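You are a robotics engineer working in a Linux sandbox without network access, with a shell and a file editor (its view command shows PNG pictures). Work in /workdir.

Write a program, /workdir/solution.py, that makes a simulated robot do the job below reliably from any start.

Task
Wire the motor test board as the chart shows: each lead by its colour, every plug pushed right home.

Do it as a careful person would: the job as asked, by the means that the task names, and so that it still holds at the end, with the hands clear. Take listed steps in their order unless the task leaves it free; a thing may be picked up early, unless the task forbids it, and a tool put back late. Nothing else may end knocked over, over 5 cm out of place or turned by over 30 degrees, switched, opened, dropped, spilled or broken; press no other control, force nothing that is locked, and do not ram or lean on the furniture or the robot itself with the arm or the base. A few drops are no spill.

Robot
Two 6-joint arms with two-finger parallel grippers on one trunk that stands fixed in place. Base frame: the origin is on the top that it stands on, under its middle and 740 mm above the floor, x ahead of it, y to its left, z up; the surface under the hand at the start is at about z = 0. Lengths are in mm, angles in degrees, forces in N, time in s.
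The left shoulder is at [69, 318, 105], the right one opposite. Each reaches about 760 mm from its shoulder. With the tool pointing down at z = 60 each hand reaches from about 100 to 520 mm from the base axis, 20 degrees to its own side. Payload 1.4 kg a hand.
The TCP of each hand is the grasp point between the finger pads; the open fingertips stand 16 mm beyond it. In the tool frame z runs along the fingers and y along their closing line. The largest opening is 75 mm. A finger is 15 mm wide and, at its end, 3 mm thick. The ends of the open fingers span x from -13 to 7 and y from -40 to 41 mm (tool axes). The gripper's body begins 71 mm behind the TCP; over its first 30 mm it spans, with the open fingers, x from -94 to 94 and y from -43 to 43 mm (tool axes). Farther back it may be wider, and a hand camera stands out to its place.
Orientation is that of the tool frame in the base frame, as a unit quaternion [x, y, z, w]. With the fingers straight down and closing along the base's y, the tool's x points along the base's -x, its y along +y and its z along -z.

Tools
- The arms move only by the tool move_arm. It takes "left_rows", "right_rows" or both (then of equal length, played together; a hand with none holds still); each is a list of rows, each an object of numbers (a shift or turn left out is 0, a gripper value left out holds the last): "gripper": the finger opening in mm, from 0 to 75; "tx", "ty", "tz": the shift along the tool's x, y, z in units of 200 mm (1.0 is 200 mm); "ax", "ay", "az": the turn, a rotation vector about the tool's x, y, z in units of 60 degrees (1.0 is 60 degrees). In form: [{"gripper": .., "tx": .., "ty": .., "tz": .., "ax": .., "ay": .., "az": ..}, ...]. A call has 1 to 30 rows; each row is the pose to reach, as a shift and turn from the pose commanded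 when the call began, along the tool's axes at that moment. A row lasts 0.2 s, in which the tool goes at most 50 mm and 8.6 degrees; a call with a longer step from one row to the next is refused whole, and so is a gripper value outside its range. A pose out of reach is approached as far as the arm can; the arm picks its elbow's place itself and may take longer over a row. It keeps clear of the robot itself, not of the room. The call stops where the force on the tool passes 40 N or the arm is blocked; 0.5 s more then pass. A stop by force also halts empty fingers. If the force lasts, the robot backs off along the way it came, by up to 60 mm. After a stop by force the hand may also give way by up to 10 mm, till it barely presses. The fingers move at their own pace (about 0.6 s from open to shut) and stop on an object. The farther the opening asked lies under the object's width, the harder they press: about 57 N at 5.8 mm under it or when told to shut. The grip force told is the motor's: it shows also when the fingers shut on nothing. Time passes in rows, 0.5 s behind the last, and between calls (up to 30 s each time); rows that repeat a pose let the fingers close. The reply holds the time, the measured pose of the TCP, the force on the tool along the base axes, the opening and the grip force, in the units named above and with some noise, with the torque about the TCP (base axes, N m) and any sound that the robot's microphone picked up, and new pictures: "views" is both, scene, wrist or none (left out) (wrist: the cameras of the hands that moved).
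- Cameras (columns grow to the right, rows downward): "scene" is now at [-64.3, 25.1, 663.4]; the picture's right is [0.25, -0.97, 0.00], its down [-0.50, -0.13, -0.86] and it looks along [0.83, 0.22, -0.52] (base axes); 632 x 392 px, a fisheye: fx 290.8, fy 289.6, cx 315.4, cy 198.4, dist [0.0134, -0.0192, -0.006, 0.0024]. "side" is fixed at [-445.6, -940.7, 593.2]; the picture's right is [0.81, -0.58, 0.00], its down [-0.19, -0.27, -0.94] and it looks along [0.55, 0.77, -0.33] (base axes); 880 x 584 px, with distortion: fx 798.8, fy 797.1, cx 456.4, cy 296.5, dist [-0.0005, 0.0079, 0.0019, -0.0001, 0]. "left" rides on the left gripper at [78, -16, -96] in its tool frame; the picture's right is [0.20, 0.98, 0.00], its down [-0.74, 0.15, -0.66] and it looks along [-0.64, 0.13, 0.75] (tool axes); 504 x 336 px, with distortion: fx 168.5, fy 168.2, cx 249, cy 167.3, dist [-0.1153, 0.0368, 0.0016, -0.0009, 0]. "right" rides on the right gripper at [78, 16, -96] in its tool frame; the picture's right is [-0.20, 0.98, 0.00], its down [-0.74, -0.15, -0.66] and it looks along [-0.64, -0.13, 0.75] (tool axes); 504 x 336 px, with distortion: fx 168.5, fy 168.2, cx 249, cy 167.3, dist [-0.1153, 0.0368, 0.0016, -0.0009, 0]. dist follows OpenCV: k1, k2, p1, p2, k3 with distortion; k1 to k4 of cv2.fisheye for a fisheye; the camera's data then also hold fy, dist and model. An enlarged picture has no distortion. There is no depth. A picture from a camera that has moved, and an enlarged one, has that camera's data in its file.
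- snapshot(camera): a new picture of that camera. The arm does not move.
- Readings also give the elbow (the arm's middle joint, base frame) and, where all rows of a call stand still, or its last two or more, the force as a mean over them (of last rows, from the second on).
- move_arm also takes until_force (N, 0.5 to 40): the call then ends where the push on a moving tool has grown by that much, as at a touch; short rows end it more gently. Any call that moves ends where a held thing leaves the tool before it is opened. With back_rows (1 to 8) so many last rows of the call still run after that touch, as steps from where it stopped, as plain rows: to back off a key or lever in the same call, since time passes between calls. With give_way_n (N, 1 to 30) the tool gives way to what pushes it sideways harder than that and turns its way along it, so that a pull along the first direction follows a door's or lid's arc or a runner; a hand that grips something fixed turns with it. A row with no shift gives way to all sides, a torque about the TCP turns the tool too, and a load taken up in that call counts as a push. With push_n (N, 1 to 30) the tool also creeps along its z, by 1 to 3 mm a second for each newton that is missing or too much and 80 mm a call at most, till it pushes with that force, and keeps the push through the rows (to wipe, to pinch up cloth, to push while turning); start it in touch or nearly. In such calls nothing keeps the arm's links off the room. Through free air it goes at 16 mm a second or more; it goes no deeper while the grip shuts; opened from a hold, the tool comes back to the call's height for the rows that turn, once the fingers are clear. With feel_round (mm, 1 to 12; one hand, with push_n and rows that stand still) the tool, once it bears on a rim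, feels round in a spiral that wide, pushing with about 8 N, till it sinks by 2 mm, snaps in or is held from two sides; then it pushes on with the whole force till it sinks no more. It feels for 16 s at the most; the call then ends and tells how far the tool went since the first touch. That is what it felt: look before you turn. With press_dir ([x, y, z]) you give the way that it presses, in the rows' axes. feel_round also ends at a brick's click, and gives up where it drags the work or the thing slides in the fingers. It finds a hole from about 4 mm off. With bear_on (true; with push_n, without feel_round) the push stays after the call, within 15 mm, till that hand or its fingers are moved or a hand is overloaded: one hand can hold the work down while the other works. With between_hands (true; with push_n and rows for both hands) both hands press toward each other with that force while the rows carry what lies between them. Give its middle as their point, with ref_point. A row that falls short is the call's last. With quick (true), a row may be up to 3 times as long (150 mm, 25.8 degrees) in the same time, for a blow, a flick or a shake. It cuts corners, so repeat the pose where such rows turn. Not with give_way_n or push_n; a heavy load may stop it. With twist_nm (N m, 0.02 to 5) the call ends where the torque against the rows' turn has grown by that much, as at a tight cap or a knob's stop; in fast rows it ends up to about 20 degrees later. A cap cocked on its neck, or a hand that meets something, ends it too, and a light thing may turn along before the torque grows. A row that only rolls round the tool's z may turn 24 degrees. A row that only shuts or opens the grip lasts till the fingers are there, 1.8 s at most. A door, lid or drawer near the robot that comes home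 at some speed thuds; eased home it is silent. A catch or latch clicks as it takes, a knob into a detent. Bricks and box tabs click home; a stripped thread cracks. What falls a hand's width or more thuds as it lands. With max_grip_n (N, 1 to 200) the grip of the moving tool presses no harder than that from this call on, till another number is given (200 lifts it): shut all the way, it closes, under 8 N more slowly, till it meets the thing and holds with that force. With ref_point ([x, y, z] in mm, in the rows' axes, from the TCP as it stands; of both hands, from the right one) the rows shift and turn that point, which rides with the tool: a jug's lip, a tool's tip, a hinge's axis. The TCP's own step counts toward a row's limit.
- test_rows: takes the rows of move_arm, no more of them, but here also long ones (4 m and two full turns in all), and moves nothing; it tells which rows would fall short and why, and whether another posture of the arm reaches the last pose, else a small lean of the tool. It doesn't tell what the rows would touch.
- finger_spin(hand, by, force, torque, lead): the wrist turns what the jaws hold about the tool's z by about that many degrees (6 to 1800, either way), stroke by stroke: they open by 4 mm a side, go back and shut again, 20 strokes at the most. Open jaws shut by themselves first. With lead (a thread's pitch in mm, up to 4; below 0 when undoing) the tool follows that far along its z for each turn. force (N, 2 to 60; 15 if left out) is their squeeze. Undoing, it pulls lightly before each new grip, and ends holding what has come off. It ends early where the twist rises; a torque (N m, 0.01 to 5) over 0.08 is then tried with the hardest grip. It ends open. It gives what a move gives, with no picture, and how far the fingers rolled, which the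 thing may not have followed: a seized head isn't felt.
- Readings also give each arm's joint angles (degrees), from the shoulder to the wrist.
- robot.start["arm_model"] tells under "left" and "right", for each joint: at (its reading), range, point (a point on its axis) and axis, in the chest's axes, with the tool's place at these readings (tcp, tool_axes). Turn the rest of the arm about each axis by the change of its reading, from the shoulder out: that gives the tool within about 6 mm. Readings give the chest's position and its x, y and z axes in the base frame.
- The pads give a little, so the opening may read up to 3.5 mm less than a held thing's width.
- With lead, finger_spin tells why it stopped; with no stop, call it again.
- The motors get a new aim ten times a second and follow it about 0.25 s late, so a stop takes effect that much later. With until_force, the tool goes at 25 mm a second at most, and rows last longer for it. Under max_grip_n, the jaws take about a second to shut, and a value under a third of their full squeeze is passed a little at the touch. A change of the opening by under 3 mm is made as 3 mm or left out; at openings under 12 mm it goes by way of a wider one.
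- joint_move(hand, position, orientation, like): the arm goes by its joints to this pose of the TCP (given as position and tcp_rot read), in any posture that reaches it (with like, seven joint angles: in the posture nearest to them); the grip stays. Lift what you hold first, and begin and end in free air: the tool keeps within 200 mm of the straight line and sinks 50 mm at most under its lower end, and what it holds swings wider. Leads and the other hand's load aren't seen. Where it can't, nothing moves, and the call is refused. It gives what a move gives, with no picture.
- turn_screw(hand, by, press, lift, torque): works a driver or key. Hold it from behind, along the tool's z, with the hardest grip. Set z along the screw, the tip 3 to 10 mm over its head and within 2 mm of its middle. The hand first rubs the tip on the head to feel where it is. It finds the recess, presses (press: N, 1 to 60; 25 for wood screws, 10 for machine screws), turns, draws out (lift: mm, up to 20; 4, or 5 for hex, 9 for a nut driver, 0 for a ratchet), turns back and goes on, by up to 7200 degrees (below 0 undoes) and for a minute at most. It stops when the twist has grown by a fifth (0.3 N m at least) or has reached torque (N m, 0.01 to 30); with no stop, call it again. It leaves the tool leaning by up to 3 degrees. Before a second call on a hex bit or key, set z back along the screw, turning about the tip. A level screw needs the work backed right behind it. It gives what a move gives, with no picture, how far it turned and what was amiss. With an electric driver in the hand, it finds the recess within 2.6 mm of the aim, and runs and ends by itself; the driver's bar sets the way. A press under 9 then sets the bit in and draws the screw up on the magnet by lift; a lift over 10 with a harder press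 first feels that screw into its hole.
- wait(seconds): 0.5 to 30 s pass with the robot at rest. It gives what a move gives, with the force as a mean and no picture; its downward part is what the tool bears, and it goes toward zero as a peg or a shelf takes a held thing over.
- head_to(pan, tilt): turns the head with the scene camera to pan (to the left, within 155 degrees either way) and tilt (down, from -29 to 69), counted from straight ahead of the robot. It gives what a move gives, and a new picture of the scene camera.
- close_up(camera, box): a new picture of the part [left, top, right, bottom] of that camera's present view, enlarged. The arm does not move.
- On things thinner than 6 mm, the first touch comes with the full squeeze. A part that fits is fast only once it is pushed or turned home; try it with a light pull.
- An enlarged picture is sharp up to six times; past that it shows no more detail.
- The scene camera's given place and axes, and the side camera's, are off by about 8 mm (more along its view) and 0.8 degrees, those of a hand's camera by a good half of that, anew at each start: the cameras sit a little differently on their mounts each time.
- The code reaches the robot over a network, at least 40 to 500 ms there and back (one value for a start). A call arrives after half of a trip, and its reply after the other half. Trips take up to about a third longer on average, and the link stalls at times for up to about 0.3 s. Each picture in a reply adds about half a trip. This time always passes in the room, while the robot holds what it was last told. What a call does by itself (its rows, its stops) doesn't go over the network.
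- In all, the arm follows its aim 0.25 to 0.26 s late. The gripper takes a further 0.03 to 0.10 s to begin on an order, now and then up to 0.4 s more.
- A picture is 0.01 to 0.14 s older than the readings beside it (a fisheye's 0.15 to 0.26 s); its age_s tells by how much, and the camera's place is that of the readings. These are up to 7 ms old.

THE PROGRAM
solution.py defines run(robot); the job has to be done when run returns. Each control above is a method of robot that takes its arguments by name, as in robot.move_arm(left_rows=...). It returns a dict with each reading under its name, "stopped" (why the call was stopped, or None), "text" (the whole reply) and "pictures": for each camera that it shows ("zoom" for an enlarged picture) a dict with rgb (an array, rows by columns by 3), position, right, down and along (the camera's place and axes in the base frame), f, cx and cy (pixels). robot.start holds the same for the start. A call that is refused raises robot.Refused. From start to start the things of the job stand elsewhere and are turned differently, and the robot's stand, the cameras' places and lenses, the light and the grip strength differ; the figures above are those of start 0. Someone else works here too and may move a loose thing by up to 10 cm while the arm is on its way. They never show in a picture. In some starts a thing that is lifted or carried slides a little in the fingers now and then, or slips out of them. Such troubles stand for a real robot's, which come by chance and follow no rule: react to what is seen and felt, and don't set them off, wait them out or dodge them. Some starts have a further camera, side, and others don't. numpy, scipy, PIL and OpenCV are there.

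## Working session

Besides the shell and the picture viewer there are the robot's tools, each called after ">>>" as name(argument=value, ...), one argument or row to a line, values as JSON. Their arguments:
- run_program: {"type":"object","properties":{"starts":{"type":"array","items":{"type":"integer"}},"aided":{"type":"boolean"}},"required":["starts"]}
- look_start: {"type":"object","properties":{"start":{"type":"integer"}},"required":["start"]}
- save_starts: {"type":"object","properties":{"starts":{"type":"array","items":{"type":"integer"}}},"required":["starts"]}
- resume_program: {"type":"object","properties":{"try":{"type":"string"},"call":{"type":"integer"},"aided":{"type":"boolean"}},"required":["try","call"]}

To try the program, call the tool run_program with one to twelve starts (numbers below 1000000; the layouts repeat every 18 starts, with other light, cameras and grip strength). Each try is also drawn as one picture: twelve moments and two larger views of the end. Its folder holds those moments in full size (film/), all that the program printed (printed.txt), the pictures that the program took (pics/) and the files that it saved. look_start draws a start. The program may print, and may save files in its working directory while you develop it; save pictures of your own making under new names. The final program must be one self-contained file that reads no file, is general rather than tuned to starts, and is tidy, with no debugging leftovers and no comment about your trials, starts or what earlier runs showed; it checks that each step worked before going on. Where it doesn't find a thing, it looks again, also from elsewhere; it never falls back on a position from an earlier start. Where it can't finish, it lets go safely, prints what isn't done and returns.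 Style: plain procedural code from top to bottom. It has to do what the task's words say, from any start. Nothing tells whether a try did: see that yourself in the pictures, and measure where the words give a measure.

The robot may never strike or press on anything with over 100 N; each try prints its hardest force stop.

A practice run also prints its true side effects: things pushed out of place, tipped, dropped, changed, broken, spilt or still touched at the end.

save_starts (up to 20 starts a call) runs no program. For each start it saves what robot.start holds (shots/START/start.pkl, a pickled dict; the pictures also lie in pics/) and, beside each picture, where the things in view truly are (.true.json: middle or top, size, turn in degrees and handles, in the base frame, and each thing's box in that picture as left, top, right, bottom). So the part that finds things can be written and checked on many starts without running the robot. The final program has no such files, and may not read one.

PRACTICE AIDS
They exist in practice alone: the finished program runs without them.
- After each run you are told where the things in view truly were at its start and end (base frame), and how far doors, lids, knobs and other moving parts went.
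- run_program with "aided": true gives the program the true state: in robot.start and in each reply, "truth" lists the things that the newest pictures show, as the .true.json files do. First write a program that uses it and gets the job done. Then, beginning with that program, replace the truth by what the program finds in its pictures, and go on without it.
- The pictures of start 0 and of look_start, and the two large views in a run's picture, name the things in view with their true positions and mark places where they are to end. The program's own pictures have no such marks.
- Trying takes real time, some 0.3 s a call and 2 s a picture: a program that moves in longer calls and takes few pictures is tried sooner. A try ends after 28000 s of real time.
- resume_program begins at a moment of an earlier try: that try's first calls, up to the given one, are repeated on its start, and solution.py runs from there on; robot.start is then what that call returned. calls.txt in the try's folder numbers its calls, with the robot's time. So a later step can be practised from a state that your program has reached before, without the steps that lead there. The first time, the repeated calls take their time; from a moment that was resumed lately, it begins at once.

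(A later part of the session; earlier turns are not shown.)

View /workdir/v/a.png

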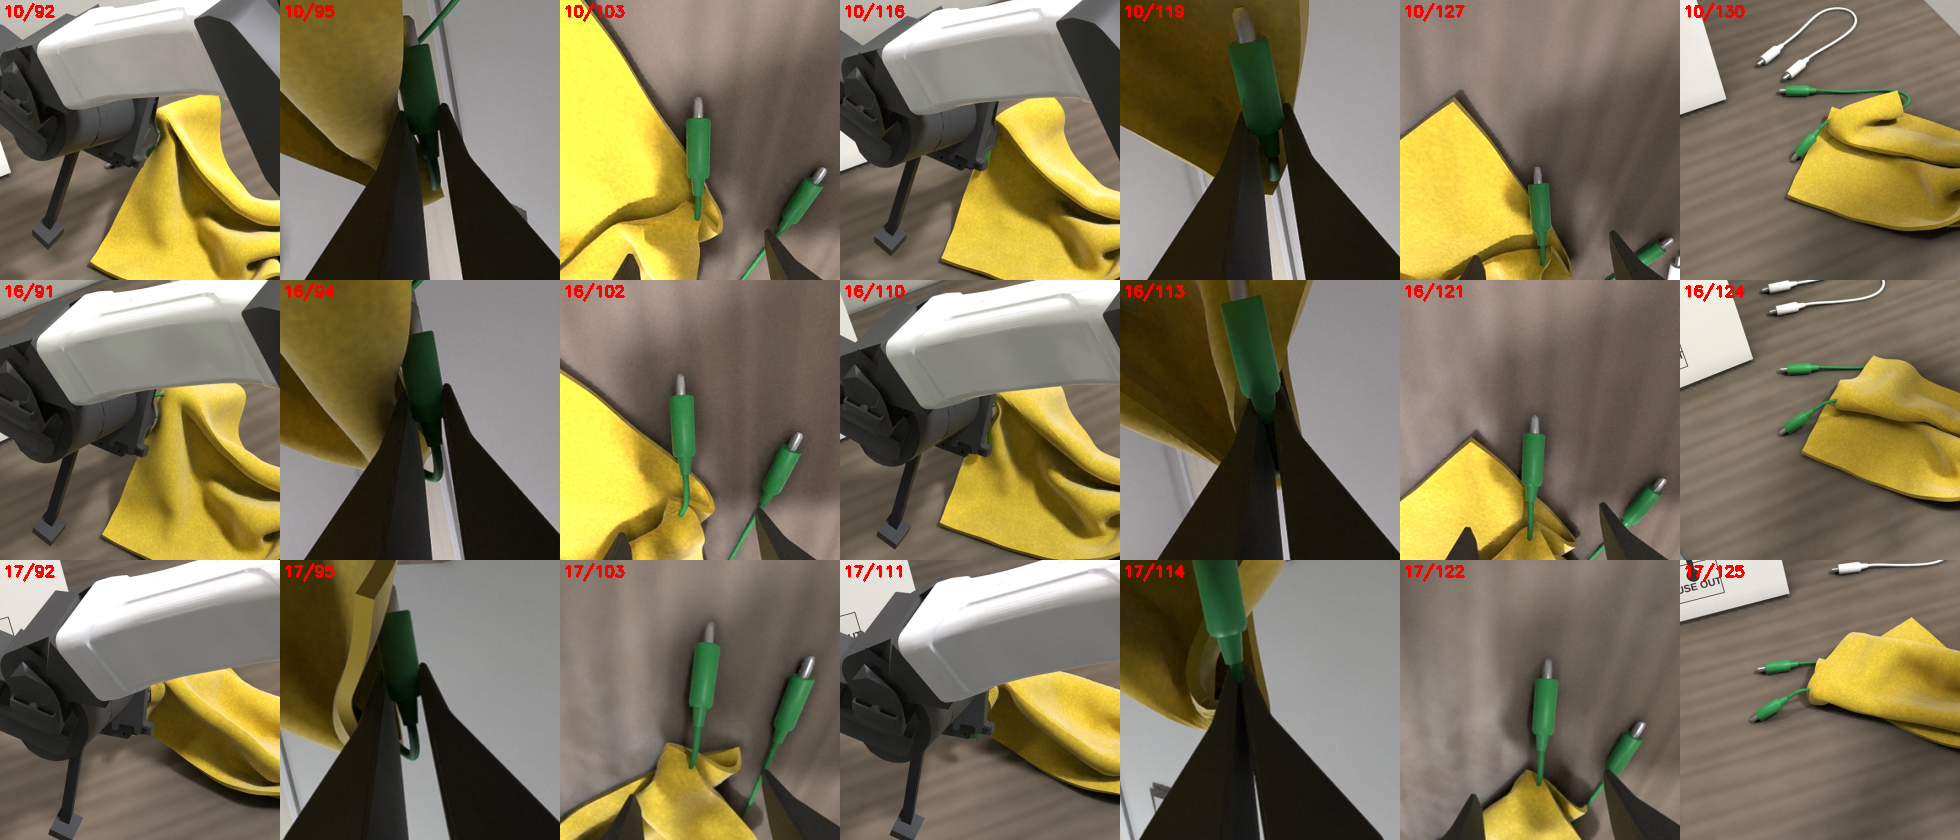

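```bash
cd /workdir && wc -l src/*.py && cat build.sh && cat src/p1_head.py src/p2_arm.py
```

```text
  140 src/p1_head.py
  218 src/p2_arm.py
  346 src/p3_cam.py
  400 src/p4_see.py
  458 src/p5_job.py
   46 src/p6_cloth.py
  168 src/p9_run.py
 1776 total
#!/bin/sh
cd /workdir
if [ -n "$1" ]; then cat src/p*.py dbg.py "$@" > solution.py; else cat src/p*.py > solution.py; fi
python3 -m py_compile solution.py && (python3 -m pyflakes solution.py 2>/dev/null | grep -v redefin | head; true)
"""Wire the motor test board as its chart shows.

The robot finds the board, reads the chart and calibrates its arms and cameras
on the sockets. Then, plug by plug, it picks the plug off the table, swings it
upright between the fingers against the side of a block, aims the pin with the
hand's camera and pushes until the plug snaps home.

Lengths are in mm and angles in degrees. A pose is (position, rotation matrix).
A plug is (middle, unit vector toward its pin). All state lives in the dict `job`.
"""
import contextlib
import itertools
import re

import cv2
import numpy as np
from scipy import ndimage
from scipy.optimize import least_squares
from scipy.spatial.transform import Rotation

# The board, in its own frame: origin under POWER, x toward the motors.
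SOCKETS = {
    "A": (116, 114), "B": (116, 38), "C": (116, -38), "D": (116, -114),
    "1": (42, 78), "2": (42, 28), "3": (42, -28), "4": (42, -78), "POWER": (0, 0),
    "BATTERY": (-72, 90), "FUSE IN": (-72, -40), "FUSE OUT": (-72, -108),
}
PATTERN = np.array(list(SOCKETS.values()), float)
TOP = 30.0
# Boxes are (x from, x to, y from, y to, height).
PLATE = (-123, 177, -180, 180, 12)
BLOCKS = [(-25, 59, -104, 104, TOP), (-104, -56, 60, 140, TOP), (-104, -56, -138, -14, TOP)]
MOTORS = [box for y in (114, 38, -38, -114)
          for box in ((90, 166, y - 28, y + 28, TOP), (135, 165, y - 22, y + 20, 50))]
DRIVER_GREEN = np.array([0.83, 1.0, 0.79])
TABLE_WARMTH = 0.26  # log(red / blue) of the table's wood
# The chart draws the board to scale; these are its sheet's corners in that drawing.
SHEET = np.array([[213, 210], [213, -210], [-126, -210], [-126, 210]], float)

# A plug's outline: distance from its middle toward the pin, and radius there.
PLUG_ALONG = np.array([-22.5, -13.5, -13.4, -11.0, 13.5, 13.6, 22.5])
PLUG_RADIUS = np.array([2.5, 3.5, 4.5, 5.9, 5.9, 2.75, 2.75])
PIN_END, SHOULDER, HEEL, BODY_RADIUS, PIN_RADIUS = 22.5, 13.5, -11.0, 5.9, 2.75
SWING_ARM = PIN_END - PIN_RADIUS - HEEL
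HANG_OUT, HANG_DOWN = 55.0, 215.0  # where a lead's other end hangs from the hand that holds one plug
CARRY_HEIGHT = 330.0
SLACK_LEAD = 195.0  # up to this distance between its plugs, a lead does not pull
HUES = {"red": 2, "yellow": 47, "green": 135, "blue": 222}
COLOURS = [*HUES, "white", "black"]

# The arms.
HANDS = ("left", "right")
ARM_BASE = {"left": np.array([60.0, 300, 105]), "right": np.array([60.0, -300, 105])}
MIRROR = {"left": -1, "right": 1}
SHOULDER_OUT, UPPER_ARM, FOREARM, WRIST, ELBOW_BEND = 20.0, 264.0, 252.25, 74.0, 13.76
WRIST_TO_TCP = np.array([44.0, 0, 166.3])
JOINT_MIN = np.array([-148.0, -88, 37, -88, 2, -118])
JOINT_MAX = np.array([173.0, 118, 175, 88, 178, 118])
JOINT_STEP = np.array([5.0, 5, 6, 7, 7, 7])
STIFFNESS = np.radians([80, 80, 80, 12, 12, 12])  # N m per degree
FRICTION = np.array([0.25, 0.65, 0.7, 0.6, 0.5, 0.35])  # degrees that a joint trails its command
SAG = np.array([0, 0.07, 0.07, 0.5, 1.0, 0])  # degrees per N m that the readings miss
LINK_MASS = np.array([1.47, 0.98, 0.47, 0.4, 0.7])
NEAREST = 205.0  # a raised hand keeps this far from its arm's base
FARTHEST = 605.0  # and up to this far from it, a hand can take a plug off the table
STANCES = ((50, 215), (-35, 380), (10, 400))  # where a hand waits: degrees to its own side, and reach
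UP = np.array([0.0, 0, 1])
PAD = np.array([-1.0, 0, 10])  # where the fingers press on a plug, in the tool's frame
GRIP_AT = -10.5  # where along a plug they take it
LIGHT_GRIP = 1.5  # N; lets a plug swing between the pads
HELD_ANGLE = 20.0  # held at this angle to the fingers, a plug points about straight away from the wrist


class Trouble(Exception):
    """A step did not work; the text says how."""


# ---------------------------------------------------------------- geometry

def unit(v):
    v = np.asarray(v, float)
    return v / np.maximum(np.linalg.norm(v, axis=-1, keepdims=True), 1e-9)


def length(v):
    return np.linalg.norm(v, axis=-1)


def turn(vector):
    """Rotation matrix of a rotation vector in degrees."""
    return cv2.Rodrigues(np.radians(np.asarray(vector, float)))[0]


def turn_between(first, second):
    """Rotation vector, in the first frame's axes, that takes it to the second."""
    return np.degrees(cv2.Rodrigues(first.T @ second)[0].ravel())


def heading(v):
    return np.degrees(np.arctan2(v[1], v[0]))


def direction(azimuth, elevation=0.0):
    a, e = np.broadcast_arrays(np.radians(azimuth), np.radians(elevation))
    return np.stack([np.cos(a) * np.cos(e), np.sin(a) * np.cos(e), np.sin(e)], -1)


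def wrap(angle):
    return (angle + 180) % 360 - 180


def at_height(points, z):
    xy = np.asarray(points, float)[..., :2]
    return np.concatenate([xy, np.full_like(xy[..., :1], z)], -1)


def circle(count):
    return direction(np.arange(count) * 360 / count)[:, :2]


def ramp(value, zero, one):
    return np.clip((value - zero) / (one - zero), 0, 1)


def tool_rotation(azimuth, tilt):
    """Fingers down, swung by tilt toward azimuth; the camera is on the opposite side."""
    return turn([0, 0, azimuth]) @ turn([0, 180 - tilt, 0])


def from_board(board, points):
    return np.asarray(points, float) @ turn([0, 0, board[2]]).T + at_height(board, 0)


def to_board(board, points):
    return (np.asarray(points, float) - at_height(board, 0)) @ turn([0, 0, board[2]])


def socket_place(board, name):
    return from_board(board, at_height(SOCKETS[name], TOP))


# ---------------------------------------------------------------- arm model

def chain(hand, joints):
    """Each joint's axis and a point on it, and the tool's pose."""
    mirror = MIRROR[hand]
    swing = turn([0, 0, mirror * joints[0]])
    pitches = np.cumsum(joints[1:4]) - [0, ELBOW_BEND, 0]
    points = [ARM_BASE[hand], ARM_BASE[hand] + SHOULDER_OUT * swing[:, 0]]
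    for link, pitch in zip((UPPER_ARM, FOREARM, WRIST), np.radians(pitches)):
        points.append(points[-1] + link * (np.sin(pitch) * swing[:, 0] + np.cos(pitch) * UP))
    wrist = swing @ turn([0, pitches[2], 0])
    tool = wrist @ turn([mirror * (joints[4] - 90), 0, 0]) @ turn([0, 0, mirror * joints[5]])
    axes = [mirror * UP, *[swing[:, 1]] * 3, mirror * wrist[:, 0], mirror * tool[:, 2]]
    return np.array(axes), np.array(points + points[-1:]), (points[-1] + tool @ WRIST_TO_TCP, tool)


def pose_of(hand, joints):
    return chain(hand, joints)[2]


def joints_of(hand, pose):
    """Inverse of pose_of; beyond the arm's reach the elbow comes out straight."""
    mirror = MIRROR[hand]
    wrist = pose[0] - pose[1] @ WRIST_TO_TCP - ARM_BASE[hand]
    tool = turn([0, 0, -heading(wrist)]) @ pose[1]
    pitch = np.arctan2(tool[0, 2], tool[2, 2]) % (2 * np.pi)
    out = np.hypot(wrist[0], wrist[1]) - SHOULDER_OUT - WRIST * np.sin(pitch)
    rise = wrist[2] - WRIST * np.cos(pitch)
    cosine = (out ** 2 + rise ** 2 - UPPER_ARM ** 2 - FOREARM ** 2) / (2 * UPPER_ARM * FOREARM)
    elbow = np.arccos(min(1.0, max(-1.0, cosine)))
    shoulder = np.arctan2(out, rise) - np.arctan2(FOREARM * np.sin(elbow), UPPER_ARM + FOREARM * np.cos(elbow))
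    joints = [mirror * np.arctan2(wrist[1], wrist[0]), shoulder, elbow, pitch - shoulder - elbow,
              mirror * np.arctan2(-tool[1, 2], np.hypot(tool[1, 0], tool[1, 1])),
              mirror * np.arctan2(tool[1, 0], tool[1, 1])]
    return np.degrees(joints) + [0, 0, ELBOW_BEND, -ELBOW_BEND, 90, 0]


def levers(hand, joints, point):
    """How far a point that rides with the tool moves per radian of each joint (6 by 3)."""
    axes, pivots, _ = chain(hand, joints)
    return np.cross(axes, point - pivots)


def droop(hand, joints):
    """How far the arm's weight bends each joint beyond its reading."""
    axes, pivots, (_, tool) = chain(hand, joints)
    centres = np.vstack([(pivots[1:5] + pivots[2:6]) / 2, pivots[5] + tool @ [10, 0, 80]])
    moments = np.array([LINK_MASS[max(j - 1, 0):] @ (centres[max(j - 1, 0):] - pivots[j]) for j in range(6)])
    return SAG * 9.81e-3 * (axes[:, 1] * moments[:, 0] - axes[:, 0] * moments[:, 1])


def read_pose(job, hand):
    reply = job["reply"]
    return np.array(reply[hand + "_position"], float), Rotation.from_quat(reply[hand + "_tcp_rot"]).as_matrix()


def read_joints(job, hand):
    return joints_of(hand, read_pose(job, hand))


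def true_pose(job, hand, joints=None):
    """Where the tool really is when the motors stand at these angles (default: now)."""
    joints = read_joints(job, hand) if joints is None else joints
    position, rotation = pose_of(hand, joints + job["offset"][hand] + droop(hand, joints))
    return position + job["shift"][hand], rotation


def motor_angles(job, hand, pose):
    joints = joints_of(hand, (pose[0] - job["shift"][hand], pose[1]))
    return joints - job["offset"][hand] - droop(hand, joints)


def reach_of(hand, place):
    return length((place - ARM_BASE[hand])[:2])


def other_hand(hand):
    return HANDS[hand == "left"]


def slack(job, hand, pose):
    """Degrees left to the nearest joint limit at a pose; below 0 it is out of reach."""
    joints = joints_of(hand, (pose[0] - job["shift"][hand], pose[1]))
    motors = joints - job["offset"][hand]
    return min((motors - JOINT_MIN).min(), (JOINT_MAX - motors).min(), joints[2] - JOINT_MIN[2])


# ---------------------------------------------------------------- moving

def call(job, control, **arguments):
    try:
        reply = getattr(job["robot"], control)(**arguments)
    except job["robot"].Refused as refusal:
        raise Trouble(f"{control} was refused: {refusal}") from None
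    if "left_position" in reply:
        job["reply"] = reply
    for line in reply["text"].splitlines():
        if line.startswith("heard"):
            job["sounds"] += re.findall("snap|pop", line)
    return reply


def anchor(job, hand):
    """Command the arm by its joints to stay where it is; afterwards the command is known exactly."""
    joints = job["command"][hand] = read_joints(job, hand)
    position, rotation = pose_of(hand, joints)
    with contextlib.suppress(Trouble):
        call(job, "joint_move", hand=hand, position=position.tolist(),
             orientation=Rotation.from_matrix(rotation).as_quat().tolist(), like=np.insert(joints, 2, 0).tolist())


def settle(job, hand):
    """Let the arm come to rest in free air and see that it stands where it was told to."""
    call(job, "wait", seconds=0.5)
    if (np.abs(job["command"][hand] - read_joints(job, hand)) > 1.5 * FRICTION + 0.5).any():
        anchor(job, hand)


def drive(job, hand, aims, step=40.0, grip=None, **options):
    """Command a list of motor angles in turn, in rows of at most step mm."""
    path = [job["command"][hand]]
    for aim in aims:
        aim = np.clip(aim, JOINT_MIN - [0, 0, 5, 0, 0, 0], JOINT_MAX)
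        for count in itertools.count(1):
            between = np.linspace(path[-1], aim, count + 1)
            poses = [pose_of(hand, joints) for joints in between]
            if all(length(b[0] - a[0]) <= step and length(turn_between(a[1], b[1])) <= 8.3
                   for a, b in zip(poses, poses[1:])):
                break
        path += list(between[1:])
    for first in range(1, len(path), 30):
        origin, axes = pose_of(hand, path[first - 1])
        rows = []
        for joints in path[first:first + 30]:
            position, rotation = pose_of(hand, joints)
            values = np.r_[(position - origin) @ axes / 200, turn_between(axes, rotation) / 60]
            rows.append(dict(zip(("tx", "ty", "tz", "ax", "ay", "az"), values.tolist())))
            job["command"][hand] = joints
        if grip is not None:
            rows[0]["gripper"] = float(grip)
        reply = call(job, "move_arm", **{hand + "_rows": rows}, **options)
        if reply["stopped"]:
            anchor(job, hand)
            raise Trouble(reply["stopped"])


def move(job, hand, poses, **options):
    """Take the real tool through poses, leading each joint by what its friction holds back."""
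    last, aims = read_joints(job, hand), []
    for pose in poses:
        joints = motor_angles(job, hand, pose)
        aims.append(joints + FRICTION * np.clip((joints - last) / 0.15, -1, 1))
        last = joints
    drive(job, hand, aims, **options)
    if np.abs(job["command"][hand] - read_joints(job, hand)).max() > 12:
        anchor(job, hand)
        raise Trouble("the arm does not follow")


def line(start, end, step=25.0):
    """Poses along the straight way from one pose (left out) to another."""
    spin = turn_between(start[1], end[1])
    count = int(max(length(end[0] - start[0]) / step, length(spin) / 7)) + 1
    return [(start[0] + part * (end[0] - start[0]), start[1] @ turn(part * spin))
            for part in np.arange(1, count + 1) / count]


def slide(job, hand, pose, step=25.0, **options):
    move(job, hand, line(true_pose(job, hand), pose, step), **options)


def press_on(job, hand, pose):
    """Step toward a pose against a resistance, keeping up the load that each joint bears already."""
    joints, aim = read_joints(job, hand), motor_angles(job, hand, pose)
    lead = job["command"][hand] - joints
    load = lead - np.clip(lead, -FRICTION, FRICTION)
    drive(job, hand, [aim + load + FRICTION * np.clip((aim - joints) / 0.15, -1, 1)], step=12)


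def tool_point(pose, point):
    return pose[0] + pose[1] @ point


def pushing(hand, joints, point, force):
    """The command that makes a point of the tool push with a force while the motors stand at these angles."""
    return joints + levers(hand, joints, tool_point(pose_of(hand, joints), point)) @ force / 1000 / STIFFNESS


def come_down(job, hand, point, target, tolerance, beyond):
    """Aim a point of the tool at a target with the wrist, then lower it there from the shoulder."""
    for tries_left in range(7, -1, -1):
        joints, command = read_joints(job, hand), job["command"][hand].copy()
        arms = np.radians(levers(hand, joints, tool_point(pose_of(hand, joints), point))[[1, 3, 4]])
        change = np.linalg.solve(arms.T, target - tool_point(true_pose(job, hand), point))
        misses = np.abs(change[1:]) * length(arms[1:])
        if misses.max() < tolerance or not tries_left:
            break
        for joint, angle, miss in zip((3, 4), change[1:], misses):
            if miss >= tolerance:
                lead = max(FRICTION[joint], np.sign(angle) * (command[joint] - joints[joint]))
                command[joint] = joints[joint] + np.clip(angle + np.sign(angle) * lead, -5, 5)
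        drive(job, hand, [command])
    command[1] = joints[1] + change[0] + FRICTION[1] + beyond / length(arms[0])
    drive(job, hand, [command], step=8)


def relax(job, hand):
    drive(job, hand, [read_joints(job, hand)])


def set_grip(job, hand, opening, force=200):
    drive(job, hand, [job["command"][hand]], grip=opening, max_grip_n=force)


def opening(job, hand):
    return job["reply"][hand + "_opening"]
```

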